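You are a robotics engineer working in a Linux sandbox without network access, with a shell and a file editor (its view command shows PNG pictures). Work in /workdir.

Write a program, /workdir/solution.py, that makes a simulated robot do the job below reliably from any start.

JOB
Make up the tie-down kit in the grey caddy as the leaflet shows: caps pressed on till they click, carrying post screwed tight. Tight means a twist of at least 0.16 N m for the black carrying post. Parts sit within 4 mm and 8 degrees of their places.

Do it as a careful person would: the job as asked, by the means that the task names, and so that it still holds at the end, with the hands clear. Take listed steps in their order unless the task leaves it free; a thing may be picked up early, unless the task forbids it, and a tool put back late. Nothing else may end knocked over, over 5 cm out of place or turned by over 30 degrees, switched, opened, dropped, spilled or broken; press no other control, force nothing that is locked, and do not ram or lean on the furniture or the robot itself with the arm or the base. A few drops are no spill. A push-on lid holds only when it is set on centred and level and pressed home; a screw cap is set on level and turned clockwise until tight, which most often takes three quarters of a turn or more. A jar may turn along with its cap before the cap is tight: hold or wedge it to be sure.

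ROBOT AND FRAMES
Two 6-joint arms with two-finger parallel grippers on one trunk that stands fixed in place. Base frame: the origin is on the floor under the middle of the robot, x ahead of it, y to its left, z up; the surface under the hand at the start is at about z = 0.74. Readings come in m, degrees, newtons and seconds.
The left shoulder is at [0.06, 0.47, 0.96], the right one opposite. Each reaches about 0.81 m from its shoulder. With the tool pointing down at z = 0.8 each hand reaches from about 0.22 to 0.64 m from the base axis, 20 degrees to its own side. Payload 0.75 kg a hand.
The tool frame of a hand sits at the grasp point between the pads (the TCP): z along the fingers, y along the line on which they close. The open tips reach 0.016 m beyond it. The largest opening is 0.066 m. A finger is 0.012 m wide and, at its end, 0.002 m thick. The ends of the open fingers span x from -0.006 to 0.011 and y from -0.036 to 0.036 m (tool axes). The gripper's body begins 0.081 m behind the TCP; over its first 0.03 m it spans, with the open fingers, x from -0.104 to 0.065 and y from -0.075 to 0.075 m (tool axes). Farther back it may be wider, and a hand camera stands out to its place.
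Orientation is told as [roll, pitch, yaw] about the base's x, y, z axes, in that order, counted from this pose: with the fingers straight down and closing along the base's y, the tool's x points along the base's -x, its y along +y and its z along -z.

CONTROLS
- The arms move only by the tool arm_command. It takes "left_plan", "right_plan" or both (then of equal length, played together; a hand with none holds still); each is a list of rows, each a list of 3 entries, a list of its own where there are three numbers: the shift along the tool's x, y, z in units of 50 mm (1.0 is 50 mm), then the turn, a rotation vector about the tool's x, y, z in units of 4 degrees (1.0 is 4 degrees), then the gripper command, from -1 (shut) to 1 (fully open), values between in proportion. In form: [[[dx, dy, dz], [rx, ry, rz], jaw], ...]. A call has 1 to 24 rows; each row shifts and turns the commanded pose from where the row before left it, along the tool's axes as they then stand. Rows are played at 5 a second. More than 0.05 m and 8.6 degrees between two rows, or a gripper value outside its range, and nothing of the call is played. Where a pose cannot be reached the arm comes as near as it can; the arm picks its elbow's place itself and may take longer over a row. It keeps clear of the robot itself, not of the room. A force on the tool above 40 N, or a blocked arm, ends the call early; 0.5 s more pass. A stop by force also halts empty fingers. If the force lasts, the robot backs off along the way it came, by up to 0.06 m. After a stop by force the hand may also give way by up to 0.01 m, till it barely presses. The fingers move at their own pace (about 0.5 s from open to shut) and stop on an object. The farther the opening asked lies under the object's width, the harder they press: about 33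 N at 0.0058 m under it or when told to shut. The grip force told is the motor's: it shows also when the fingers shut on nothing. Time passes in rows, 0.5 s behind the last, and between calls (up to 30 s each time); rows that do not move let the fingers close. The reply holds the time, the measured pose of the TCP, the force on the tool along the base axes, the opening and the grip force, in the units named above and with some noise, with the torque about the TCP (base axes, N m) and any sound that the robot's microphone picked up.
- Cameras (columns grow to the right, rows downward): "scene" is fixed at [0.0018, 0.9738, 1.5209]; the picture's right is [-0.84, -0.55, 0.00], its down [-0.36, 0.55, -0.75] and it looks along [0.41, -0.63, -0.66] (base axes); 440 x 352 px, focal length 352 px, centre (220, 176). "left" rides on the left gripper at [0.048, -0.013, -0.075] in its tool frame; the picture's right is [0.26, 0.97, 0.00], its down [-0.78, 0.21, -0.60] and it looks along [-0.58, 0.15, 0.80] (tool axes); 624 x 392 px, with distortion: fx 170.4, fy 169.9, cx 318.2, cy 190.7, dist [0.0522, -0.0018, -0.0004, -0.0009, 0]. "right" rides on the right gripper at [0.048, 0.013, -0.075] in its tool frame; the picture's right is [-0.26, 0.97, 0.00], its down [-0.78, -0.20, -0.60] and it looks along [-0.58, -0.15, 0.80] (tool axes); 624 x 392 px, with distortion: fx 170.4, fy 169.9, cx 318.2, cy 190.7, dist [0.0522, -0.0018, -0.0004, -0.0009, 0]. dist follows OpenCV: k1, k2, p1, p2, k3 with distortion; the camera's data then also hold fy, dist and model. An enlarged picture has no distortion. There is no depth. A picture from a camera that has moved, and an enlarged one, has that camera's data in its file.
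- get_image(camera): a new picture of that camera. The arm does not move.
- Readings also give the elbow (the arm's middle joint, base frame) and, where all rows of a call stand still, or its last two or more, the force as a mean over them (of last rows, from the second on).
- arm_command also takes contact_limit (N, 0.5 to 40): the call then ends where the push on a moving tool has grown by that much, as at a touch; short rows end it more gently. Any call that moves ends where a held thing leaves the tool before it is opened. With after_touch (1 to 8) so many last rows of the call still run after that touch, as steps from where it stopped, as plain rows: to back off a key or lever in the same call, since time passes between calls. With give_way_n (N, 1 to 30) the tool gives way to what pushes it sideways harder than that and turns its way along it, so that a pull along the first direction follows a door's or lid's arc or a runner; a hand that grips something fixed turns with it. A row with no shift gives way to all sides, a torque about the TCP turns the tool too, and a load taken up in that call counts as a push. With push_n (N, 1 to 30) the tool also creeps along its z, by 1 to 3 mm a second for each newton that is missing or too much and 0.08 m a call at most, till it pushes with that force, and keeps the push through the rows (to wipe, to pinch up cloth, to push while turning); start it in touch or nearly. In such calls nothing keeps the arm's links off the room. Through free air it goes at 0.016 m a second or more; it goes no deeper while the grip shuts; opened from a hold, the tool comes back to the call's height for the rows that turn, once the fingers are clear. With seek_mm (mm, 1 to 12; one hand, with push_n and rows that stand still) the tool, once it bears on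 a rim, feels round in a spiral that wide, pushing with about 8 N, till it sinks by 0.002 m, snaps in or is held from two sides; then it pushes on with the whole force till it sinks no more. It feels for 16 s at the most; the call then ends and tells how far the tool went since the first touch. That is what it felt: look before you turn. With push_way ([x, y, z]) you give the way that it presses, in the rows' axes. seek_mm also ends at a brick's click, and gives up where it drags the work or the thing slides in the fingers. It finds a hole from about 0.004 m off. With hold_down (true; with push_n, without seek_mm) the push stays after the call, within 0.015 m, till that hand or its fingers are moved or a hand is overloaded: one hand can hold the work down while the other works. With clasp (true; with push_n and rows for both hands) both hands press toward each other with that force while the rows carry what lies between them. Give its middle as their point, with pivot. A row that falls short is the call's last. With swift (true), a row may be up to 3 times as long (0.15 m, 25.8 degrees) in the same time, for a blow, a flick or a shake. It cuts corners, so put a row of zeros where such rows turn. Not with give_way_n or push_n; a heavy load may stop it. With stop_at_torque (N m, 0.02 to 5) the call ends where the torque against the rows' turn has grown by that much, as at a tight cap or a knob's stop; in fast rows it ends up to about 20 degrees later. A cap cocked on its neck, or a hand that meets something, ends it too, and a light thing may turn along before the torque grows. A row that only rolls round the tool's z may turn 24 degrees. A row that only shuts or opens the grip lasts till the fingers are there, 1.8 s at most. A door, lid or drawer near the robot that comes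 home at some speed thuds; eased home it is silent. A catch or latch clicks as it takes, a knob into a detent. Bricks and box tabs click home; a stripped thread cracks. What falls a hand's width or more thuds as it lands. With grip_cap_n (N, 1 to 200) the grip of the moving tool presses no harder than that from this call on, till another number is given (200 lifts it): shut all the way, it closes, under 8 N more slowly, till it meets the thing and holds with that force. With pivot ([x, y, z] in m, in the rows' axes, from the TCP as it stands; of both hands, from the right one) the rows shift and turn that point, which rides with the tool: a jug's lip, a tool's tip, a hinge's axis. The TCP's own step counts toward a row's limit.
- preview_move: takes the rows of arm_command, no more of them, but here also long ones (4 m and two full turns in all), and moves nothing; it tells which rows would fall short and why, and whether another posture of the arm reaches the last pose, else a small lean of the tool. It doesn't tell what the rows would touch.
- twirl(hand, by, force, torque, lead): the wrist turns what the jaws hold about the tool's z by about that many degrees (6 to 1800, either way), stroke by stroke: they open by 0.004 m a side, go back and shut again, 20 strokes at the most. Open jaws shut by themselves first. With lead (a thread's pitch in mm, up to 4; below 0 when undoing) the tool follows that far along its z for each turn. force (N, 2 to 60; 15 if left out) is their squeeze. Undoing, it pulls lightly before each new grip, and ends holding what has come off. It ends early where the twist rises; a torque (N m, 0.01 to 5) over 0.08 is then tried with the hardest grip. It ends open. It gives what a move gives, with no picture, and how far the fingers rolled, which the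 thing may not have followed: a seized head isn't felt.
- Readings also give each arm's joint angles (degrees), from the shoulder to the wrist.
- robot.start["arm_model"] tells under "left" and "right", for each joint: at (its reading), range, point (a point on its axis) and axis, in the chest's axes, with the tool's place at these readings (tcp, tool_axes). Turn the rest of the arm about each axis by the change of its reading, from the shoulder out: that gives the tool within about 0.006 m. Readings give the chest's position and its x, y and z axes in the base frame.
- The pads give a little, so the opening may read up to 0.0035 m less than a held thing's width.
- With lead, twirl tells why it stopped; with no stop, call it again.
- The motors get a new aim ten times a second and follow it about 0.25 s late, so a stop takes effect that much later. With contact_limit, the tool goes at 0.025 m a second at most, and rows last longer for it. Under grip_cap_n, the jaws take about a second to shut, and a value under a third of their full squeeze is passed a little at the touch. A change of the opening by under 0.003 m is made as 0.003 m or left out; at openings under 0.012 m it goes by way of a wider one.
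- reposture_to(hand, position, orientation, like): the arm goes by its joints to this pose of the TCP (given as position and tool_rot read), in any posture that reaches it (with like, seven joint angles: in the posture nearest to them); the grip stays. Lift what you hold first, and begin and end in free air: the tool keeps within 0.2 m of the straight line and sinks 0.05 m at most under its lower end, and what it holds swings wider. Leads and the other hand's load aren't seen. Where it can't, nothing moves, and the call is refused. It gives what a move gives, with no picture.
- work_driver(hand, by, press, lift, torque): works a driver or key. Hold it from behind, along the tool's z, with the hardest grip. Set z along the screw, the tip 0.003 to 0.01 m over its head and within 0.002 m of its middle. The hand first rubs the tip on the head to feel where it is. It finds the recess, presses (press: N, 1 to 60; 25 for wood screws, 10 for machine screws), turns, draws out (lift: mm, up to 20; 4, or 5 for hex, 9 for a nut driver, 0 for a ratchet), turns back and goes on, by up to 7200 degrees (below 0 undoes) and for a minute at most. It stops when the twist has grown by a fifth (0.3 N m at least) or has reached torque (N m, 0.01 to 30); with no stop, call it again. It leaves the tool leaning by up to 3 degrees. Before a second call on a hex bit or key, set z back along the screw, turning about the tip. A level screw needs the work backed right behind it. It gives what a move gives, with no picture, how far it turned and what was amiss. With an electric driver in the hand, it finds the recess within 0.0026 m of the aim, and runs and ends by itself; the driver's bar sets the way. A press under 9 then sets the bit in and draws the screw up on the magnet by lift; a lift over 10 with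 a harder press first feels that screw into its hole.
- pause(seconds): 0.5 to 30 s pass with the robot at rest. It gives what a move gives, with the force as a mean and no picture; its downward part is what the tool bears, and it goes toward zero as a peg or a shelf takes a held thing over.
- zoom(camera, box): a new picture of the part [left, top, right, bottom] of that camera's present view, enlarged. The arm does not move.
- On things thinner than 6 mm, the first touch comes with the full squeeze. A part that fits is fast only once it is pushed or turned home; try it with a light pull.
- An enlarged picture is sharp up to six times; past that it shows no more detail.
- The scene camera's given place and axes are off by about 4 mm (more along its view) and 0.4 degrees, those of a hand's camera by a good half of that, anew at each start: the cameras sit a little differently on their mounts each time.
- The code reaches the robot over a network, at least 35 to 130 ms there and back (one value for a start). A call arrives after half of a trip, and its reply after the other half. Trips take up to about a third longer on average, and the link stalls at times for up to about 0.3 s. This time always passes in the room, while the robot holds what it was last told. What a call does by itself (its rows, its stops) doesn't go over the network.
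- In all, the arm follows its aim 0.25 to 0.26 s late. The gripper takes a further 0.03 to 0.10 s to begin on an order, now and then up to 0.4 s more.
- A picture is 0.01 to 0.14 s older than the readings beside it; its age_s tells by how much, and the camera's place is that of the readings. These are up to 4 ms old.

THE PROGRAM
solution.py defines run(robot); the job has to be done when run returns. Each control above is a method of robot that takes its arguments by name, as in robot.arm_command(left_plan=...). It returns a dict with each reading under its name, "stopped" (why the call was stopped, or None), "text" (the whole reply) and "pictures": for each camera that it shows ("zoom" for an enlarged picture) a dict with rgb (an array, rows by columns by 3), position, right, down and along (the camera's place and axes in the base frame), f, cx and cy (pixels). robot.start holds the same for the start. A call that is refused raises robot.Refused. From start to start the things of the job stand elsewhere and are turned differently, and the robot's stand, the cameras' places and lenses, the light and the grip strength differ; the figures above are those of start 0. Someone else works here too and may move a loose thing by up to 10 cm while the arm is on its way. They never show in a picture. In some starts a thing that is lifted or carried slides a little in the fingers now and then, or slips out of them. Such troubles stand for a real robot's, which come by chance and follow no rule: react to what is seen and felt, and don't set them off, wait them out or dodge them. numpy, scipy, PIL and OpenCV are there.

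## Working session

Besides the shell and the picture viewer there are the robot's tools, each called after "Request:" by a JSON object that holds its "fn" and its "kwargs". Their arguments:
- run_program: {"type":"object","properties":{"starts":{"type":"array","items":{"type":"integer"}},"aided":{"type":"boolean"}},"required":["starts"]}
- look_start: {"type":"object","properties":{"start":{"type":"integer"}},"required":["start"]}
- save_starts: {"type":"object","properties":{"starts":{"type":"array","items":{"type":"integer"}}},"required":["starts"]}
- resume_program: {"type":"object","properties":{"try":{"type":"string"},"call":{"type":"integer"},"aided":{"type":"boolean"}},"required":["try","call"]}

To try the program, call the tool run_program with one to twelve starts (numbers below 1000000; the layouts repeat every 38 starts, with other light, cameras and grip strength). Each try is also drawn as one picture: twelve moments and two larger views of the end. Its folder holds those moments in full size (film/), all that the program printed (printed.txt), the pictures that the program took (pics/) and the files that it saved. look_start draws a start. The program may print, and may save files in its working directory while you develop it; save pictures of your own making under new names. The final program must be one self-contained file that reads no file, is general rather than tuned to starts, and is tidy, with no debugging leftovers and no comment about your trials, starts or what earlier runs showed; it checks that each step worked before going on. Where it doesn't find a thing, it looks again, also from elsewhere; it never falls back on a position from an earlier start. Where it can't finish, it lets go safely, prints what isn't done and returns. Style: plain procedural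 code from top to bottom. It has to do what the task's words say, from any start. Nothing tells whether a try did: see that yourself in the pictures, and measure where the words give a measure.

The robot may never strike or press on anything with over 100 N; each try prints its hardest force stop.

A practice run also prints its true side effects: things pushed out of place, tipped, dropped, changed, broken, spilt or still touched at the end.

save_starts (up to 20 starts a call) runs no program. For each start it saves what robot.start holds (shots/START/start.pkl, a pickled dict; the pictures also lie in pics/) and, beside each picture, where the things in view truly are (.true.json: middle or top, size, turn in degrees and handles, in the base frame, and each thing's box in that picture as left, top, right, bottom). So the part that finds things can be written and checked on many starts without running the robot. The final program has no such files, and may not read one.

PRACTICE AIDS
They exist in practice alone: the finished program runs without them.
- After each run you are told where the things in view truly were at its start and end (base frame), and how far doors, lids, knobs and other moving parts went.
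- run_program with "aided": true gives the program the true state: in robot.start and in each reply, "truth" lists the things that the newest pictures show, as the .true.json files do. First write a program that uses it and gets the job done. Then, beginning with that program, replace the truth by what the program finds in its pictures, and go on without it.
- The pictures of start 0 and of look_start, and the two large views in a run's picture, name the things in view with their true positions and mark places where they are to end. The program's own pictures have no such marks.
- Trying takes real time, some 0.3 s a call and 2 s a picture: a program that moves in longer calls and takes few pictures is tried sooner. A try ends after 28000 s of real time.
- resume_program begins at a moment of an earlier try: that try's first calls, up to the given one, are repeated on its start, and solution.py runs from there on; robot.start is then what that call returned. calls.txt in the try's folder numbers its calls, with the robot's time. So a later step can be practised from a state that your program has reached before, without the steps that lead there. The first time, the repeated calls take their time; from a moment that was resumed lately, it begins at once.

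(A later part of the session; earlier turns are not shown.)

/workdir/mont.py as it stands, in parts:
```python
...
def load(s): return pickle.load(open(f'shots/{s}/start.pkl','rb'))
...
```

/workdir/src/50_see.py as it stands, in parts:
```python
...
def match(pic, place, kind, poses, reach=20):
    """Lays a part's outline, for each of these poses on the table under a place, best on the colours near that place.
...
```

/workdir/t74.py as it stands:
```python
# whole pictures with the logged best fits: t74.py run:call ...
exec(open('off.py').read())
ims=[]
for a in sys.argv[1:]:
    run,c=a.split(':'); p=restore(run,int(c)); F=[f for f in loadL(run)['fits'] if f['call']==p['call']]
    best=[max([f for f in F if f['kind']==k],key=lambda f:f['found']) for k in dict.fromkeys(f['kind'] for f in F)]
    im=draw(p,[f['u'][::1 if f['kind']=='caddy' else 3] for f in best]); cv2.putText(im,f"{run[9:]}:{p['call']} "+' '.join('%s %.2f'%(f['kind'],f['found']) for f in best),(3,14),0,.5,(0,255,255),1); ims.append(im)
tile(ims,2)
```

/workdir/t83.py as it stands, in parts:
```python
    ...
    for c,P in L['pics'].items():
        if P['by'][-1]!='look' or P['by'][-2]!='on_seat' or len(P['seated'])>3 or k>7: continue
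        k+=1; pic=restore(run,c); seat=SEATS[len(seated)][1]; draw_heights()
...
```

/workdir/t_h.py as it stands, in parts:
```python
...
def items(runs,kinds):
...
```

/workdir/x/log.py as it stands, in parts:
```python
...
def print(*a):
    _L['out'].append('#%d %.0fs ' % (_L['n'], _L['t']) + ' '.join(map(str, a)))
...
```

```bash
cd /workdir && cat cc.py | head -20; python3 cc.py 034_start197 336 346 | cut -c1-200; python3 cc.py 034_start199 563 569 | cut -c1-200; python3 - <<'EOF'
import pickle
L=pickle.load(open('/workdir/runs/034_start197/L.pkl','rb')); print([P['by'] for c,P in L['pics'].items() if 150<c<170])
EOF
(ulimit -v 3000000; timeout 250 python3 t81.py guard 034 | cut -c1-150); python3 - <<'EOF'
import pickle,numpy as np
np.set_printoptions(precision=1,suppress=True,linewidth=200)
for r in pickle.load(open('/tmp/rows_guard.pkl','rb')):
    if r[0] in('34205','34196') and not r[3]: print(*r[:3],r[4],'G',r[5],'t%.0f y%.0f'%r[6:8],'| %.1f %.0f %.0f |'%r[8:11],r[11],r[12])
EOF
```

```text
# cc.py run lo hi : the calls with readings
import sys,pickle,numpy as np
np.set_printoptions(precision=1,suppress=True,linewidth=200)
L=pickle.load(open('runs/%s/L.pkl'%sys.argv[1],'rb')); G={g['call']:g for g in L['lag']}
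for n in range(int(sys.argv[2]),int(sys.argv[3])+1):
    name,k,r=L['calls'][n-1]
    if name=='zoom': print(n,'zoom',k['camera']); continue
    h=k.get('hand') or ('left' if 'left_plan' in k else 'right')
    print(n,name[:5],h,len(k.get(h+'_plan',[])),G[n]['by'] if n in G else '',np.array(r[h+'_position'])*1000,np.array(r[h+'_tool_rot']),'F',np.array(r[h+'_force']),'gap %.1f'%(r[h+'_finger_gap']*1000),(r['stopped'] or '')[:40], (G[n]['q']-G[n]['goal'])*57.3 if n in G else '')
336 arm_c left 19 grip_on_seat [431.7 217.3 815. ] [   0.9    0.7 -119.3] F [ 0.7 -0.4  2. ] gap 66.1  [ 0.1 -0.   0.  -0.1  0.2  0.1]
337 repos left 0  [431.3 217.6 813.5] [   0.7    0.7 -119.3] F [-0.7 -0.6  2.1] gap 66.1  
338 arm_c left 2 on_seat [431.2 217.7 813.3] [   0.7    0.7 -119.3] F [0.3 0.3 2.1] gap 66.1  [ 0.  0.  0.  0. -0.  0.]
339 zoom left
340 arm_c left 3 grip [432.7 217.  787. ] [   0.8    0.6 -119.3] F [ 1.2 -0.8  1.7] gap 20.9  [ 0.1  0.1 -0.2 -0.2  0.4  0.2]
341 arm_c left 3 align [432.8 216.5 777.6] [   0.8    0.6 -119.3] F [ 1.5 -1.1  1.5] gap 20.9  [ 0.1  0.2 -0.3 -0.2  0.4  0.1]
342 arm_c left 4 lower [433.2 215.6 767.6] [   1.4    0.9 -119.3] F [ 1.3 -0.7  2.2] gap 20.9  [-0.2 -0.  -0.   0.3 -0.3 -0.5]
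343 arm_c left 3 grip [433.  215.7 767.1] [   1.5    0.9 -119.3] F [ 1.4 -1.   1.8] gap 0.0  [-0.  -0.   0.2  0.  -0.2 -0. ]
344 arm_c left 2 grip [432.1 216.6 765.7] [   1.1    0.9 -119.3] F [-2.   0.5  2. ] gap 20.9  [ 0.   0.2 -0.  -0.1  0.2  0.1]
345 repos left 0  [431.3 217.  764. ] [   0.9    0.9 -119.3] F [1. 0. 2.] gap 20.9  
346 arm_c left 2 recover [431.1 217.2 763.9] [   0.8    0.9 -119.3] F [-2.4  1.5  3.2] gap 28.9  [ 0.   0.  -0.  -0.   0.1  0. ]
563 zoom left
564 arm_c left 3 grip [511.9  34.1 791.1] [ -0.9 -26.6 -69.9] F [-4.4  3.5  1.3] gap 57.1  [ 0.1  0.4 -0.2  0.1  0.1  0.2]
565 arm_c left 2 align [511.2  33.6 784.3] [ -0.9 -26.8 -69.9] F [-0.5  1.6  0.3] gap 57.1  [ 0.   0.   0.2  0.  -0.1  0.2]
566 arm_c left 4 lower [511.1  33.2 773.3] [ -1.  -26.5 -69.7] F [-5.9  5.3  2.6] gap 57.1  [-0.1  0.3 -0.3  0.4  0.3 -0.4]
567 arm_c left 3 grip [511.5  32.6 773.6] [ -1.1 -26.8 -69.8] F [-0.5  2.5  8.1] gap 24.1  [ 0.1  0.1 -0.1 -0.5 -0.1  0.5]
568 arm_c left 2 grip [511.2  33.  773.5] [ -1.1 -26.6 -69.9] F [-1.4  1.5  0. ] gap 57.1  [-0.   0.  -0.1  0.2  0.2 -0.1]
569 repos left 0  [509.9  33.9 769.6] [ -1.3 -26.2 -69.8] F [-0.3  0.5  2. ] gap 57.1  
[['insert', 'look_at_load', 'look_at_load'], ['insert', 'look_at_load', 'look_at_load'], ['insert', 'look_at_load', 'look_at_load'], ['fit_in', 'finish', 'on_seat'], ['take', 'inspect', 'inspect']]
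ok 27 mean [ 0.7  0.6  1.4 -0.   0.9] sd [0.8 0.7 1.2 0.5 0.9]
blocked 9 mean [-0.4  1.1 15.1 -0.1  5.4] sd [1.4 3.2 1.6 0.6 4. ]
34192 730 15 l G [18.  -0.5 50.1] t18 y90 | 4.5 12 2 | [-0.6  0.4 29.5  0.   0. ] [ 1.4 -1.6 16.5  0.   7. ]
34196 805 15 l G [18.8 -8.1 44.9] t11 y90 | 1.7 12 0 | [ 1.5 -2.7 29.5  0.   1. ] [-1.4 -1.4 14.5  0.   2. ]
34196 922 17 l G [18.9 -4.3 45.4] t2 y90 | 1.9 13 8 | [ 0.9  1.4 29.5  0.   1. ] [-0.3 -0.5 14.5 -1.   7. ]
34200 783 15 l G [18.6 -5.2 44.3] t1 y90 | 2.7 18 0 | [ 0.1 -0.3 28.5  0.   0. ] [ 1.   1.7 17.5  0.   2. ]
34200 864 17 l G [-7.2 19.3 44. ] t2 y-0 | 8.9 14 9 | [-1.   1.7 30.5  1.   0. ] [-2.1  7.7 17.5 -1.   2. ]
34201 644 15 l G [18.8 -4.5 45. ] t1 y90 | 3.0 13 14 | [-0.6  0.4 29.5  0.   0. ] [ 0.4 -1.6 12.5  1.  13. ]
34205 763 14 l G [-7.  18.  45.3] t1 y-0 | 1.6 22 1 | [-1.4 -0.2 22.5  0.   4. ] [-1.6  2.8 14.5  0.   3. ]
34205 811 15 l G [19.9 -7.2 45.3] t1 y90 | 2.8 18 0 | [ 2.3 -1.  25.5  0.   0. ] [ 1.4 -2.  13.5  0.   2. ]
34205 880 17 l G [18.8 -8.8 43.6] t12 y90 | 0.2 14 0 | [-2.2  6.7 28.5  0.  11. ] [-2.1  4.7 14.5  0.  11. ]
34196 818 15 l G [19.1 -8.4 43.7] t10 y90 | 9.3 15 2 | [ 0.   2.4 29.5  0.   2. ] [-2.3  8.7 17.5  0.   1. ]
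34196 831 15 l G [18.9 -8.2 45. ] t11 y90 | 11.2 17 3 | [-0.1  1.5 28.5  0.   1. ] [-3.2  9.8 18.5  0.   3. ]
34196 845 15 l G [18.9 -8.2 44.9] t11 y90 | 0.8 13 0 | [-1.   2.6 27.5  1.   1. ] [-1.2  0.6 14.5  0.   2. ]
34196 854 15 l G [18.8 -8.1 45. ] t11 y90 | 1.2 1 1 | [-0.3 -0.5 32.5  0.   2. ] [ 0.7 -0.6  3.5  0.   2. ]
34196 932 17 l G [18.6 -2.6 47.9] t13 y89 | 1.1 5 1 | [-1.   2.6 33.5  0.   1. ] [-0.2  0.5  6.5 -1.   1. ]
34205 775 14 l G [-6.7 18.  45.2] t1 y-0 | 1.3 20 1 | [-1.7  3.8 22.5  0.   3. ] [-1.6  2.8 14.5  0.   2. ]
34205 784 14 l G [-6.3 18.1 45.2] t1 y-0 | 2.5 7 1 | [-2.7  3.7 23.5  0.   1. ] [0.5 1.9 0.5 0.  1. ]
34205 824 15 l G [19.9 -6.8 45.3] t1 y90 | 2.0 4 0 | [ 1.1  1.9 25.5  0.   2. ] [1.1 1.9 0.5 0.  1. ]
34205 891 17 l G [18.8 -8.7 43.5] t12 y90 | 2.8 16 0 | [-2.1  4.7 30.5  0.  11. ] [-1.3  7.8 15.5  0.  11. ]
34205 901 17 l G [18.8 -8.6 43.4] t12 y90 | 1.4 14 0 | [-2.3  7.7 29.5  0.  11. ] [-1.   3.8 14.5  0.  12. ]
34205 911 17 l G [18.8 -8.3 43.2] t12 y90 | 0.9 14 0 | [-1.   3.8 29.5  0.  12. ] [-2.2  6.7 14.5  0.  13. ]
34205 923 17 l G [18.9 -8.1 43.1] t12 y90 | 1.0 14 1 | [-4.2  6.6 29.5  1.  13. ] [-1.3  7.8 14.5 -1.  14. ]
34205 935 17 l G [18.9 -7.5 42.7] t12 y90 | 1.8 12 0 | [-1.2  6.8 29.5  0.  14. ] [-1.1  5.8 13.5  0.  15. ]
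34205 986 17 l G [18.8 -8.2 44.6] t11 y90 | 2.7 14 2 | [-0.8  0.8 29.5  0.   0. ] [-2.9  1.7 14.5  1.   1. ]
34205 997 17 l G [19.2 -8.5 43.1] t10 y90 | 6.6 15 1 | [-4.9  1.5 31.5  1.   1. ] [-6.3  7.4 17.5  0.   3. ]
34205 1007 17 l G [18.8 -7.6 44.1] t10 y90 | 2.9 18 1 | [-5.3  7.5 33.5  0.   3. ] [-2.2  6.7 17.5  1.   3. ]
34205 1019 17 l G [18.8 -7.4 43.9] t10 y90 | 2.0 -1 0 | [-1.9  2.7 30.5  1.   3. ] [-0.8  0.8  1.5  0.   3. ]
```

```bash
cd /workdir && rm -f v/a.png; python3 t74.py 034_start205:875 034_start205:880 034_start205:758 034_start196:800 034_start200:859 034_start205:992
```

```text
(no output)
```

View /workdir/v/a.png

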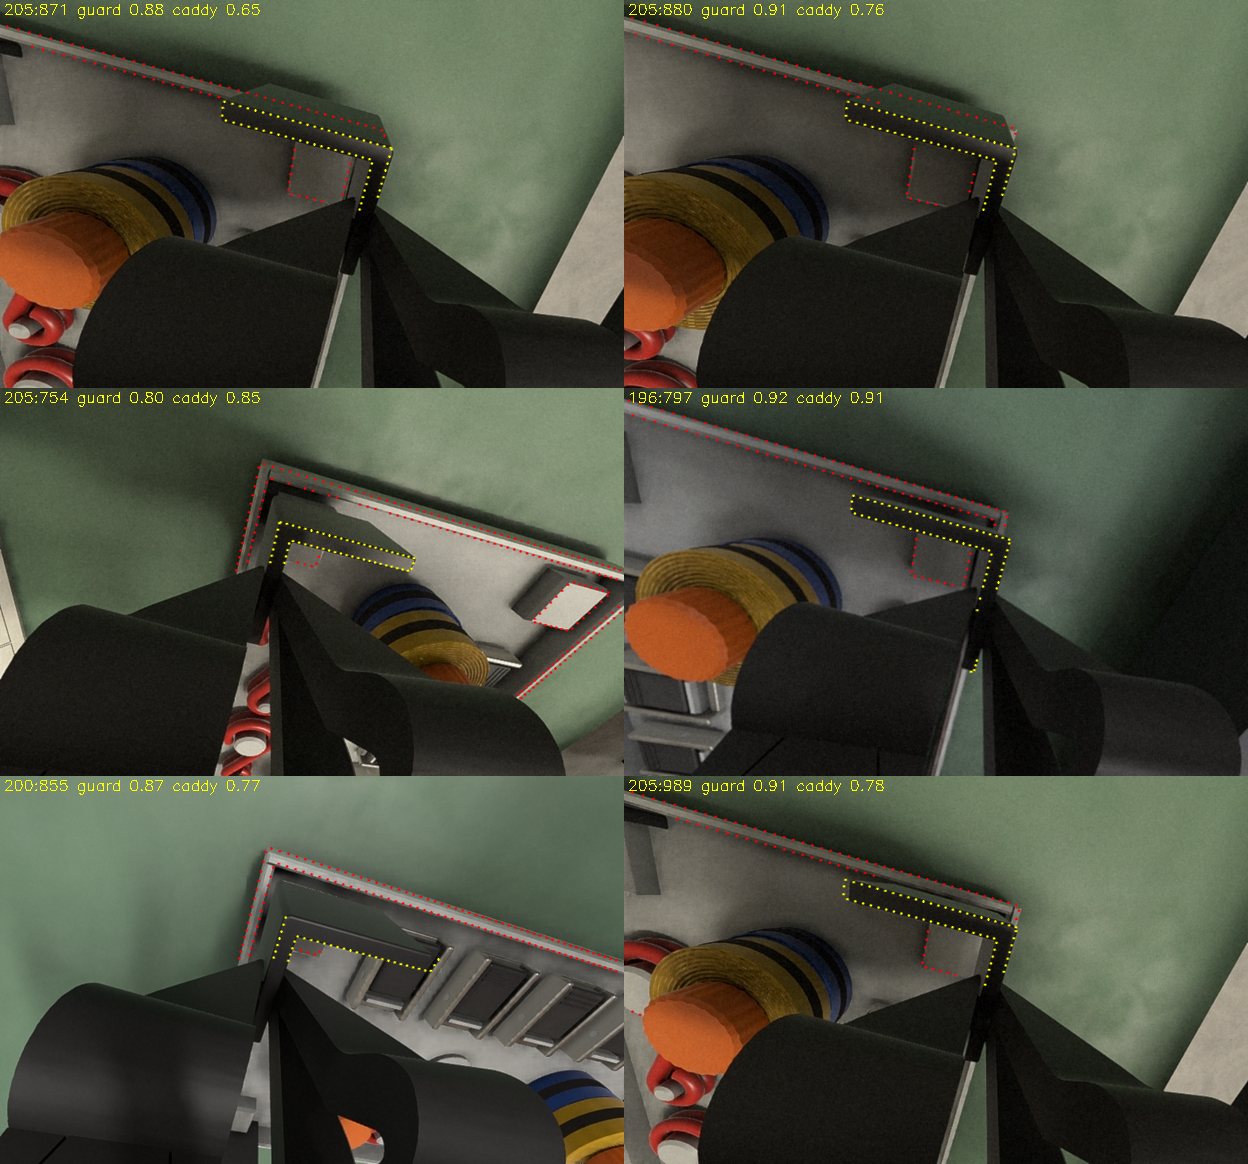

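```bash
cd /workdir && sed -i "s/P\['by'\]\[-1\]!='look' or P\['by'\]\[-2\]!='on_seat'/P['by'][-1]!='on_seat'/" t83.py && (ulimit -v 3000000; timeout 550 python3 t83.py 034)
```

```text
192 204 [ 0.9 -0.1 -2.7 -1.   0.5] [ 0.9  0.  -2.4 -0.9  0.7] [ 1.   1.8 -0.7  7.6  5.2]
192 248 [ 0.8  0.8 -0.1 -1.1  0.3] [ 0.8  0.8 -0.1 -1.1  0.3] [ 0.9  2.7 -1.5  7.2  4.7]
195 251 [ 0.9  0.9 -0.7 -0.8  0.5] [ 0.9  0.9 -0.7 -0.8  0.5] [ 0.8  3.2 -2.   7.4  6.9]
198 159 [ 0.9  0.4 -0.7 -0.9  0.7] [ 0.9  0.5 -0.9 -0.9  1.4] [0.7 0.2 2.9 1.6 1.1]
198 232 [ 0.8  0.1 -4.2 -1.1  0.7] [ 0.8  0.2  0.9 -0.9  0.3] [ 0.8  0.4 -0.1  2.1  0.6]
198 253 [ 0.7 -0.1 -4.1 -1.4  0.8] [ 0.8 -0.  -4.2 -1.3  0.7] [0.8 0.3 0.2 1.1 1.6]
198 274 [ 0.7 -0.1 -4.3 -1.4  0.9] [ 0.8 -0.1  1.1 -1.3  0.5] [1.  0.4 3.1 1.4 1.6]
198 295 [ 0.7 -0.  -4.3 -1.3  0.9] [ 0.8 -0.2  1.2 -1.6  0.4] [1.  0.5 3.  1.4 1.5]
198 316 [ 0.7 -0.  -4.4 -1.4  0.6] [ 0.8 -0.  -4.1 -1.3  0.7] [1.  0.5 3.  1.4 1.5]
198 337 [ 0.7 -0.  -4.5 -1.3  0.7] [ 0.8 -0.3  1.1 -1.8  0.3] [1.  0.5 3.  1.4 1.5]
200 247 [ 1.   1.  -0.2 -1.1  0.5] [ 1.   1.1 -0.1 -1.   0.3] [1.  2.8 0.5 8.  4. ]
201 283 [ 0.9 -0.5 -0.1 -1.5  1.1] [ 0.9 -0.5 -0.1 -1.5  1.1] [ 0.8 -0.6  2.9  3.7  1.2]
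203 246 [ 0.9  0.6 -0.1 -1.   0.3] [ 0.9  0.6 -0.1 -1.   0.3] [ 0.9  2.5 -1.5  7.7  4. ]
205 280 [ 0.8  1.2 -0.1 -2.   2.7] [ 0.8  1.2 -0.1 -2.   2.7] [0.9 0.1 2.5 2.7 4.8]
205 332 [ 0.7  1.3 -3.5 -1.7  1. ] [ 0.7  1.6 -1.  -1.5  2.4] [ 0.8  1.3 -0.1  0.7  0.4]
205 383 [ 0.1 -1.1 -3.4 -0.9  0.9] [ 0.1 -1.4 -3.4 -0.1  1.8] [ 0.1 -0.   1.6  0.6  0.3]
47
2  [ 0.64 -1.06 -4.43 -2.14  0.24] [ 0.66 -1.16 -4.09 -2.04  0.24] [ 0.67 -0.94 -1.83  0.58  0.35]
50  [ 0.84 -0.   -0.4  -1.06  0.86] [ 0.83  0.02 -0.07 -1.    0.75] [ 0.97  0.49 -0.07  2.51  1.53]
98  [ 0.95  1.31  1.6  -0.51  2.43] [ 0.95  1.44  1.85 -0.38  2.69] [1.   2.8  3.04 7.69 5.55]
```

```bash
cd /workdir && python3 - <<'EOF'
import re,glob,collections,numpy as np
S=collections.defaultdict(list)
for f in sorted(glob.glob('runs/0[23]*/out.txt')):
    if f<'runs/024': continue
    for l in open(f):
        m=re.match(r'#(\d+) \S+\s+stray\? (\w+) (\S+) \[(.*?)\] lean (\d+) (in|out) (.*)',l)
        if m and float(m[3])>.4 and m[2] not in('post','cap'): S[m[2],m[6],m[7]!='[]'].append(float(m[3]))
for k,v in sorted(S.items()): print(k,len(v),np.histogram(v,[.4,.45,.5,.55,.6,.65,.7,1.1])[0])
EOF
cat t75.py | head -40; cat /tmp/x1.py 2>/dev/null
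```

```text
('buckle', 'in', False) 13 [4 4 2 2 0 1 0]
('buckle', 'in', True) 18 [1 7 0 0 2 1 7]
('buckle', 'out', False) 15 [3 2 2 3 1 2 2]
('buckle', 'out', True) 17 [ 0  0  0  0  0  0 17]
('guard', 'in', True) 3 [1 2 0 0 0 0 0]
('guard', 'out', False) 13 [5 5 3 0 0 0 0]
('guard', 'out', True) 27 [ 0  2  2  0  0  0 23]
('hook', 'in', True) 1 [0 0 1 0 0 0 0]
('hook', 'out', True) 46 [ 2  3  4  4  7  4 22]
('yellow', 'out', True) 2 [0 0 0 0 0 0 2]
# held guards against the truth: t75.py PREFIX..
exec(open('off.py').read())
if os.environ.get('X'): exec(open(os.environ['X']).read())
E=[]; bad=[]
for pre in sys.argv[1:]:
  for d in sorted(glob.glob('runs/'+pre+'*')):
    run=os.path.basename(d); L=loadL(run)
    for c in calls_by(run,'look_at_load'):
        P=L['pics'][c]
        if not P['load'] or P['load']['kind']!='guard': continue
        p=restore(run,c); draw_heights(); refit_load(p); G=load_pose(p['hand']); cc=centre('guard',G)
        tr=[t for t in truths(p) if t[0]=='guard' and norm(t[1]-cc)<.03]
        if not tr: continue
        lean=np.arccos(min(1,abs(G[2,2])))/DEG; t=tr[0][3]; t=min(t,180-t); E.append((lean-t,(cc-tr[0][1])[2]/MM))
        if abs(lean-t)>4: bad.append('%s:%d %.0f/%.0f'%(run[4:].replace('start',''),c,lean,t))
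E=np.array(E); print(len(E),'lean err median %.1f p90 %.1f'%(np.median(abs(E[:,0])),np.percentile(abs(E[:,0]),90)),'z sd %.1f'%E[:,1].std(),len(bad),' | '.join(bad))
def guard_strokes2():
    foot = np.array([(21, 21, 0), (-21, 21, 0), (-21, 17, 0), (17, 17, 0), (17, -21, 0), (21, -21, 0)])
    strokes = guard_strokes(); up=np.array([0,0,44.0])
    for a, b in zip(foot, np.roll(foot, -1, 0)):
        outward = np.cross(b - a, [0, 0, 1]) / norm(b - a)
        if norm(b-a)>10:
            if a.min()==-21: strokes.append((a+up,a,outward-[0,0,.06]))
            if b.min()==-21: strokes.append((b,b+up,outward-[0,0,.06]))
    return strokes
PATTERNS['guard']=[],marks(0.6,strokes=guard_strokes2())
```

```bash
cd /workdir; wc -l src/*.py; ls runs | tail -20; cat build.py; cat src/10_geom.py src/20_models.py
```

```text
    93 src/10_geom.py
   132 src/20_models.py
   169 src/30_vision.py
   199 src/40_arm.py
   603 src/50_see.py
   283 src/60_plan.py
   185 src/70_do.py
   155 src/75_take.py
   201 src/80_put.py
   134 src/90_run.py
  2154 total
031_start153
031_start156
031_start164
031_start173
031_start177
031_start179
031_start183
031_start93
032_start93
033_start105
034_start192
034_start195
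034_start196
034_start197
034_start198
034_start199
034_start200
034_start201
034_start203
034_start205
#!/usr/bin/env python3
"""build.py [extra.py ...]: solution.py = src/*.py (+ extras for development)"""
import glob,sys
t='\n'.join(open(f).read().rstrip('\n')+'\n' for f in sorted(glob.glob('/workdir/src/*.py'))+sys.argv[1:])
open('/workdir/solution.py','w').write(t); compile(t,'solution.py','exec'); print(len(t.splitlines()),'lines')
"""Make up the tie-down kit in the grey caddy, in the order of the leaflet.

Lengths are metres and angles radians; a pose is a 4 x 4 matrix. The hand
cameras are matched against edge models of the caddy and of the parts. That
corrects the arms' readings, and it shows where a held part is over its seat.
"""
from contextlib import suppress
from functools import cache

import cv2
import numpy as np
from scipy.spatial.transform import Rotation

MM = 0.001
DEG = np.pi / 180
TABLE = 0.74
OPEN = 0.066
HANDS = ("left", "right")
SIDE = {"left": 1, "right": -1}
inv = np.linalg.inv
norm = np.linalg.norm


# ---------------------------------------------------------------- poses

def shift(x, y, z):
    T = np.eye(4)
    T[:3, 3] = x, y, z
    return T


def spin(axis, angle):
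    """A turn about the x (0), y (1) or z (2) axis; an array of angles gives an array of poses."""
    T = np.tile(np.eye(4), np.shape(angle) + (1, 1))
    i, j = (axis + 1) % 3, (axis + 2) % 3
    T[..., i, i] = T[..., j, j] = np.cos(angle)
    T[..., j, i] = np.sin(angle)
    T[..., i, j] = -np.sin(angle)
    return T


def flat(x, y, z, yaw):
    return shift(x, y, z) @ spin(2, yaw)


def raised(T, height):
    return shift(0, 0, height) @ T


def nudge(d):
    """The pose of a shift and a rotation vector."""
    T = shift(*d[:3])
    T[:3, :3] = cv2.Rodrigues(np.array(d[3:], float))[0]
    return T


def offset(A, B):
    """The shift and the rotation vector that lead from pose A to pose B, in A's axes."""
    D = inv(A) @ B
    return np.r_[D[:3, 3], Rotation.from_matrix(D[:3, :3]).as_rotvec()]


def adjoint(T):
    """Carries a small motion given in the frame T over into the frame that T is given in."""
    A = np.zeros((6, 6))
    A[:3, :3] = A[3:, 3:] = T[:3, :3]
    A[:3, 3:] = np.cross(T[:3, 3], T[:3, :3].T).T
    return A


def apply(T, points):
    return points @ T[:3, :3].T + T[:3, 3]


def placed(poses, points):
    return points @ np.swapaxes(poses[..., :3, :3], -1, -2) + poses[..., None, :3, 3]


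def apart(A, B):
    return norm(A[:2, 3] - B[:2, 3])


def wrap(angle):
    return (angle + np.pi) % (2 * np.pi) - np.pi


def spread(mm, degrees):
    """Six standard deviations, of a shift and of a turn."""
    return np.r_[np.ones(3) * mm * MM, np.ones(3) * degrees * DEG]


DOWN = spin(1, np.pi)

# ---------------------------------------------------------------- shapes (drawn in mm)

def ring(x, y, z, r, n=32, phase=0.0):
    a = np.arange(n) * 2 * np.pi / n + phase
    return np.stack([x + r * np.cos(a), y + r * np.sin(a), np.full(n, z)], 1) * MM


def rect(x, y, z, half_x, half_y):
    return np.array([[x + i * half_x, y + j * half_y, z] for i, j in ((-1, -1), (1, -1), (1, 1), (-1, 1))]) * MM


def prism(top, foot=0.0):
    return np.vstack([top, top * [1, 1, 0] + [0, 0, foot * MM]])


def lathe(profile, n=40, phase=0.0):
    return np.vstack([ring(0, 0, z, r, n, phase) for z, r in profile])


def marks(step, on_top=(), round_side=(), strokes=()):
    """Points on edges, their directions and the way they face; the pattern's own tone lies to their left.

    Loops are closed and face up or outward; a stroke is given by its two ends and the way it faces.
    """
    strokes = [np.array(stroke) * MM for stroke in strokes]
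    for n, loop in enumerate([*on_top, *round_side]):
        strokes += [(a, b, [0, 0, 1] if n < len(on_top) else (a + b) * [1, 1, 0]) for a, b in zip(loop, np.roll(loop, -1, 0))]
    found = []
    for a, b, facing in strokes:
        count = max(1, round(norm(b - a) / (step * MM)))
        found += [(a + (b - a) * (i + 0.5) / count, (b - a) / norm(b - a), facing / norm(facing)) for i in range(count)]
    return np.array(found).reshape(-1, 3, 3).transpose(1, 0, 2)


def hook_solids():
    """A wire that runs round the small eye, along the bar and round the big loop."""
    eye = np.linspace(343 * DEG, np.pi / 2 - BAR_ANGLE, 14)
    loop = np.linspace(-np.pi / 2 - BAR_ANGLE, 117 * DEG, 16)
    around = np.arange(12) * np.pi / 6
    cuts = []
    for x, r, angles, sign in ((-34, 10, eye, 1), (25.5, 18, loop, -1)):
        for a in angles:
            reach = r + sign * 3.9 * np.cos(around)
            cuts.append(np.stack([x + reach * np.cos(a), reach * np.sin(a), 4 + 3.9 * np.sin(around)], 1) * MM)
    return [np.vstack(pair) for pair in zip(cuts, cuts[1:])]


def guard_strokes():
    """A guard's side looks dark only from well in front. Then its foot is the outline, else its top."""
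    foot = np.array([(21, 21, 0), (-21, 21, 0), (-21, 17, 0), (17, 17, 0), (17, -21, 0), (21, -21, 0)])
    strokes = []
    for a, b in zip(foot, np.roll(foot, -1, 0)):
        outward = np.cross(b - a, [0, 0, 1]) / norm(b - a)
        strokes += [(a + [0, 0, 44.6], b + [0, 0, 44.6], [0, 0, 0.45] - outward), (a, b, outward - [0, 0, 0.06])]
    return strokes


def finger_solids(gap):
    """Both fingers in the tool frame: first the two tips, then their roots."""
    cuts = [(15.5, -1, 9, 0, 1.2), (-27, -15.8, 17.8, 4, 19.4), (-42, -22, 27, 5, 27), (-68, -17, 24, 5, 27)]
    return [np.array([(x, side * (gap / MM / 2 + y), z) for z, x0, x1, y0, y1 in piece
                      for x in (x0, x1) for y in (y0, y1)]) * MM
            for piece in (cuts[:2], cuts[1:]) for side in (-1, 1)]


BAR_ANGLE = np.arcsin(28 / 59.5)
FLOOR = 8
CORNERS = ((1, 1), (-1, 1), (-1, -1), (1, -1))
RIBS = (-78, -26, 26, 78)
POST_LENGTH = 102
RIM = 25.4
RIBS_AND_PEGS = ([rect(x, -47, 22, 10.6, 1.2) for x in RIBS]
                 + [ring(x - 33.9, 62, 28, 4.6, 12) for x in (-54, 54)]
                 + [ring(x + 25.5, 62, 27.4, 12.4, 24) for x in (-54, 54)])
CADDY_TOPS = (RIBS_AND_PEGS + [rect(136 * i, 76 * j, 22.5, 12.6, 12.6) for i, j in CORNERS]
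              + [ring(x, 0, 69.2, 3.7, 12) for x in (-95, 95)] + [ring(0, 0, 12, 17.8), ring(0, 0, 24.4, 3, 8)])
SPINDLES = [ring(x, 0, 59, 5.7, 12) for x in (-95, 95)]
CADDY_WALLS = [rect(158 * i, 0, RIM, 2, 100) for i in (-1, 1)] + [rect(0, 98 * j, RIM, 160, 2) for j in (-1, 1)]
GUARD_TOPS = rect(0, 18.7, 45, 20.5, 1.8), rect(18.7, 0, 45, 1.8, 20.5)
COIL = [lathe([(0, 26.6), (0.5, 27), (24.3, 27), (24.8, 26.6)])]
SOLIDS = {
    "caddy": [prism(top) for top in CADDY_TOPS + SPINDLES + CADDY_WALLS + [rect(0, 0, FLOOR, 160, 100)]],
    "fittings": [prism(top, FLOOR) for top in CADDY_TOPS + SPINDLES],
    "buckle": [prism(rect(0, 0, 14, 17, 23))],
    "buckle top": [prism(rect(x, 0, 13.9, 1.8, 22.8), 13) for x in (-15.1, 15.1)]
    + [prism(rect(0, 20.4, 6.5, 13.5, 2.1), 6), prism(rect(0, -4.9, 12.5, 13.5, 15.5), 7), prism(rect(0, -19, 3, 13.5, 2.5), 2.5)],
    "lever": [prism(rect(0, -4.9, 12.5, 12.3, 15.5), 5)],
    "hook": hook_solids(),
    "blue": COIL,
    "yellow": COIL,
    "cap": [lathe([(0, 15), (14.5, 15)])],
    "guard": [np.vstack([prism(rect(0, 19, 44.3, 21, 2)), GUARD_TOPS[0]]), np.vstack([prism(rect(19, 0, 44.3, 2, 21)), GUARD_TOPS[1]])],
    "guard top": [prism(top, 44.6) for top in GUARD_TOPS],
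    "post": [lathe([(0, 17.6), (5.2, 17.6)]), lathe([(5, 8.2), (75, 8)], 20), lathe([(75, 8), (81.5, 12.3)], 20),
             lathe([(81, 15), (83, 19.8), (98, 19.8), (POST_LENGTH, 15.8)], 8, np.pi / 8)],
}

POINTS = {kind: np.vstack(solids) for kind, solids in SOLIDS.items()}
MIDDLES = {kind: (points.min(0) + points.max(0)) / 2 for kind, points in POINTS.items()}

# What is matched against pictures: the outline of some solids, and marked edges.
PATTERNS = {kind: (solids, marks(1)) for kind, solids in SOLIDS.items()}
PATTERNS["caddy"] = [], marks(3.5, CADDY_TOPS + [rect(0, 0, RIM, 160.2, 100.2), rect(0, 0, RIM, 155.9, 95.9)[::-1]])
PATTERNS["buckle"] = [], marks(1.5, [rect(x, 0, 13.7, 1.7, 22.8) for x in (-15.1, 15.1)] + [rect(0, 20.4, 6.5, 12, 2.1)])
PATTERNS["lever"] = [], marks(0.7, strokes=[
    ((13, -19, 13.7), (13, 1, 13.7), (0, 0, 1)), ((-13, 1, 13.7), (-13, -19, 13.7), (0, 0, 1)),
    ((10, 10.4, 12.5), (-10, 10.4, 12.5), (0, -1, 0.4)), ((-10, -20.3, 5.5), (10, -20.3, 5.5), (0, -1, 0.3)),
    ((-10, -20, 12.5), (10, -20, 12.5), (0, 1, 0.2)), ((10, 10.4, 5.5), (-10, 10.4, 5.5), (0, 1, 0.1))])
PATTERNS["guard"] = [], marks(0.6, strokes=guard_strokes())
PATTERNS["finger"] = finger_solids(OPEN)[:2], marks(1)
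PATTERNS["blue"] = PATTERNS["yellow"] = COIL, marks(
    1.2, [ring(0, 0, 25, 9.1, 64)[::-1]], [ring(0, 0, 17.2, 27.2, 64)[::-1], ring(0, 0, 9.8, 27.2, 64)])
CADDY_POINTS = PATTERNS["caddy"][1][0]

# How each kind may lie on the table (the first is the way it goes in), and the turns that leave it the same.
LYING_POST = shift(-POST_LENGTH / 2 * MM, 0, 18 * MM) @ spin(1, np.pi / 2)
RESTS = {kind: [np.eye(4)] for kind in SOLIDS}
RESTS["post"].append(LYING_POST)
ROUND = ("blue", "yellow", "cap")
PLAIN = ("buckle", "guard", "post")
FLIPS = {kind: shift(0, 0, 2 * MIDDLES[kind][2]) @ spin(1, np.pi) for kind in ("buckle", "hook", "cap")}
TIPPING = {"buckle": 55, "hook": 65, "blue": 48, "yellow": 48, "cap": 45, "guard": 14, "post": 12}

# The leaflet's steps: each part and its place in the caddy's frame.
SEATS = ([("buckle", flat(x * MM, -62 * MM, FLOOR * MM, 0)) for x in RIBS]
         + [("hook", flat(x * MM, 62 * MM, (FLOOR + z) * MM, 0)) for z in (0, 8) for x in (-54, 54)]
         + [(kind, flat(x * MM, 0, (FLOOR + z) * MM, 0))
            for kind, z in (("blue", 0), ("yellow", 25), ("cap", 50)) for x in (-95, 95)]
         + [("guard", flat(133.6 * i * MM, 73.6 * j * MM, FLOOR * MM, n * np.pi / 2))
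            for n, (i, j) in enumerate(CORNERS)]
         + [("post", flat(0, 0, 14.5 * MM, 0))])
```

```bash
cd /workdir; cat src/30_vision.py
```

```text
# ---------------------------------------------------------------- fitting a shape to a picture

def pixels(pic, X):
    """Where points given in the camera's frame show in the picture."""
    return X[..., :2] / np.maximum(X[..., 2:], 0.002) * pic["f"] + [pic["cx"] - 0.5, pic["cy"] - 0.5]


def sample(image, u):
    """The image's values at an array of places."""
    places = u.reshape(-1, u.shape[-2], 2).astype(np.float32)
    values = cv2.remap(image, places[..., 0], places[..., 1], cv2.INTER_LINEAR, borderMode=cv2.BORDER_REPLICATE)
    return values.reshape(u.shape[:-1] + image.shape[2:])


def tone(pic, kind, rgb):
    """A number for each colour of a picture that is higher on a thing of this kind than around it, by about 1."""
    r, g, b = np.moveaxis(np.log(rgb + 12), -1, 0)
    if kind in ("caddy", "buckle"):
        return (r + g + b) * 2.0
    if kind in ("hook", "cap"):
        return (r - g) * 2.5
    if kind == "lever":
        return -np.minimum(g, np.log(0.9 * arms[pic["hand"]]["mat"][1] + 12)) * 2.0
    if kind in ("guard top", "buckle top"):
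        return (r - g) * 4.0
    if kind == "guard":
        return (r - g) * 12.0 - g * 3.0
    if kind == "blue":
        return (b - r) * 3.0
    if kind == "yellow":
        return (r - b) * 2.0
    return (r - g) * 6.0 - g * 2.5


def blank(pic):
    return np.zeros(pic["rgb"].shape[:2], np.uint8)


def paint(pic, mask, solids, T):
    """Adds the shadow that solids at the pose T (camera frame) throw in the picture to a mask."""
    for solid in solids:
        X = apply(T, solid)
        if X[:, 2].max() > 0.01:
            hull = cv2.convexHull(np.clip(pixels(pic, X), -8000, 8000).astype(np.float32))
            cv2.fillConvexPoly(mask, np.round(hull * 8).astype(np.int32), 1, shift=3)
    return mask


def grown(mask, by):
    return cv2.dilate(mask, cv2.getStructuringElement(cv2.MORPH_ELLIPSE, (2 * by + 1, 2 * by + 1)))


def outline(pic, solids, T, step):
    """Points on the outline of the solids as the camera sees them, and their outward normals."""
    points, normals, hulls = [], [], []
    for solid in solids:
        X = apply(T, solid)
        u = pixels(pic, X)
        a = cv2.convexHull(u.astype(np.float32), returnPoints=False)[:, 0]
        b = np.roll(a, -1)
        length = norm(u[b] - u[a], axis=1) + 1e-9
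        n = (u[b] - u[a])[:, ::-1] * [1, -1] / length[:, None]
        hulls.append((n, (n * u[a]).sum(1)))
        run = np.r_[0, np.cumsum(length)]
        at = np.arange(step / 2, min(run[-1], 4000), step)
        e = np.searchsorted(run, at) - 1
        t = (at - run[e]) / length[e]
        t = t * X[a[e], 2] / (t * X[a[e], 2] + (1 - t) * X[b[e], 2])
        points.append(solid[a[e]] + (solid[b[e]] - solid[a[e]]) * t[:, None])
        normals.append(n[e])
    points, normals = np.vstack(points), np.vstack(normals)
    beside = pixels(pic, apply(T, points)) + 1.5 * normals
    free = np.all([(beside @ n.T - c).max(1) > 0 for n, c in hulls], 0)
    return points[free], normals[free]


def edges(pic, pattern, T, cover):
    """The edge points of a pattern that are in plain view: model points, pixels and normals."""
    solids, marked = pattern
    sight = inv(T)[:3, 3] - marked[0]
    points, ways, _ = marked[:, (sight * marked[2]).sum(1) > 0.2 * norm(sight, axis=1)]
    n = (pixels(pic, apply(T, points + ways * 1e-4)) - pixels(pic, apply(T, points)))[:, ::-1] * [-1, 1]
    n /= norm(n, axis=1)[:, None] + 1e-12
    if solids:
        points, n = map(np.vstack, zip((points, n), outline(pic, solids, T, 3.0)))
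    u = pixels(pic, apply(T, points))
    rows, columns = cover.shape
    ok = (u > 3).all(1) & (u < [columns - 4, rows - 4]).all(1) & (apply(T, points)[:, 2] > 0.02)
    ok[ok] = cover[tuple(np.round(u[ok, ::-1]).astype(int).T)] == 0
    return points[ok], u[ok], n[ok]


def edge_peaks(pic, kind, u, n, reach):
    """Along each normal, the offsets that were tried and how much each looks like this kind's edge."""
    s = np.arange(-reach - 2, reach + 2.01, 0.5)
    colour = sample(pic["smooth"], u[:, None] + n[:, None] * s[:, None])
    slope = norm(colour[:, 2:] - colour[:, :-2], axis=2)
    before, here, after = slope[:, 2:-4], slope[:, 3:-3], slope[:, 4:-2]
    level = tone(pic, kind, colour)
    contrast = np.clip(level[:, 1:-7] - level[:, 7:-1], 0, 1)
    peak = (here >= before) & (here > after) & (contrast > 0.2)
    between = 0.25 * (after - before) / np.maximum(2 * here - before - after, 1e-6)
    return s[4:-4] + np.clip(between, -0.25, 0.25), contrast * peak * np.minimum(here / 12, 1)


def fit(pic, kind, T, cover, sigma, reaches=(6, 4, 2.5, 2), frame=np.eye(4), pattern=None):
    """Refines a pose (camera frame) on the picture's edges.

    sigma says how far the pose may stray, along and about the axes of frame (model frame).
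    Returns the pose, the share of the visible edge that was found, and the information matrix.
    """
    start, bias = T, 0.0
    prior = np.zeros((7, 7))
    prior[:6, :6] = adjoint(inv(frame)) / sigma[:, None]
    prior[6, 6] = 1 / 0.3
    for reach in reaches:
        points, u, n = edges(pic, pattern or PATTERNS[kind], T, cover)
        if len(points) < 15:
            return T, 0.0, np.zeros((6, 6))
        s, strength = edge_peaks(pic, kind, u, n, reach)
        pull = 0.3 * min(1, np.sqrt(150 / len(points))) * 2 / max(reach, 2) / 0.3
        for width in reach * np.array([0.7, 0.5, 0.35, 0.3]):
            X = apply(T, points)
            miss = s - ((pixels(pic, X) - u) * n).sum(1)[:, None] - bias
            share = strength * np.exp(-0.5 * (miss / width) ** 2)
            weight = share.sum(1) / (share.sum(1) + 0.25) * strength.max(1)
            error = (share * miss).sum(1) / (share.sum(1) + 1e-9)
            g = np.c_[n, -(n * X[:, :2]).sum(1) / X[:, 2]] * (pic["f"] / X[:, 2:]) @ T[:3, :3]
            J = np.c_[g, np.cross(points, g), np.ones(len(g))]
            info = J.T @ (J * (weight * pull ** 2)[:, None])
            strayed = np.r_[offset(start, T), bias]
            d = np.linalg.solve(info + prior.T @ prior, J.T @ (error * weight) * pull ** 2 - prior.T @ prior @ strayed)
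            T, bias = T @ nudge(d[:6]), bias + d[6]
    found = np.minimum(1, 2 * (strength * (np.abs(miss) < 1)).max(1)).mean()
    return T, found, info[:6, :6]


def best_fit(fits):
    return max(fits, key=lambda result: result[1])


def grid(step, *spans):
    """Shifts on a grid; each span is a direction with the least and the most way along it."""
    ways = np.meshgrid(*[np.arange(least, most + step / 2, step) for _, least, most in spans])
    return sum(way.reshape(-1, 1) * span[0] for way, span in zip(ways, spans))


def scan(pic, kind, poses, shifts, cover, blur):
    """Gives each pose the shift (camera frame) that lays its edges best on the picture's; returns them, the best first."""
    level = cv2.GaussianBlur(tone(pic, kind, pic["smooth"]), (0, 0), blur) * blur
    slopes = np.dstack(np.gradient(level)[::-1]) * (cover == 0)[..., None]
    slopes = cv2.copyMakeBorder(slopes.astype(np.float32), 1, 1, 1, 1, cv2.BORDER_CONSTANT)
    results = []
    for T in poses:
        points, _, n = edges(pic, PATTERNS[kind], T, blank(pic))
        some = slice(None, None, len(n) // 200 + 1)
        scores = np.zeros(1)
        if len(n):
            u = pixels(pic, apply(T, points[some]) + shifts[:, None])
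            scores = np.clip(-(sample(slopes, u + 1) * n[some]).sum(2), -0.15, 0.22).sum(1) / (len(n[some]) + 10)
        results.append((scores.max(), shift(*shifts[scores.argmax()]) @ T))
    return [T for _, T in sorted(results, key=lambda result: -result[0])]


def rays(pic, u):
    """The lines of sight through pixels, in the camera's frame."""
    xy = (u + 0.5 - [pic["cx"], pic["cy"]]) / pic["f"]
    return np.concatenate([xy, np.ones(xy.shape[:-1] + (1,))], -1)
```

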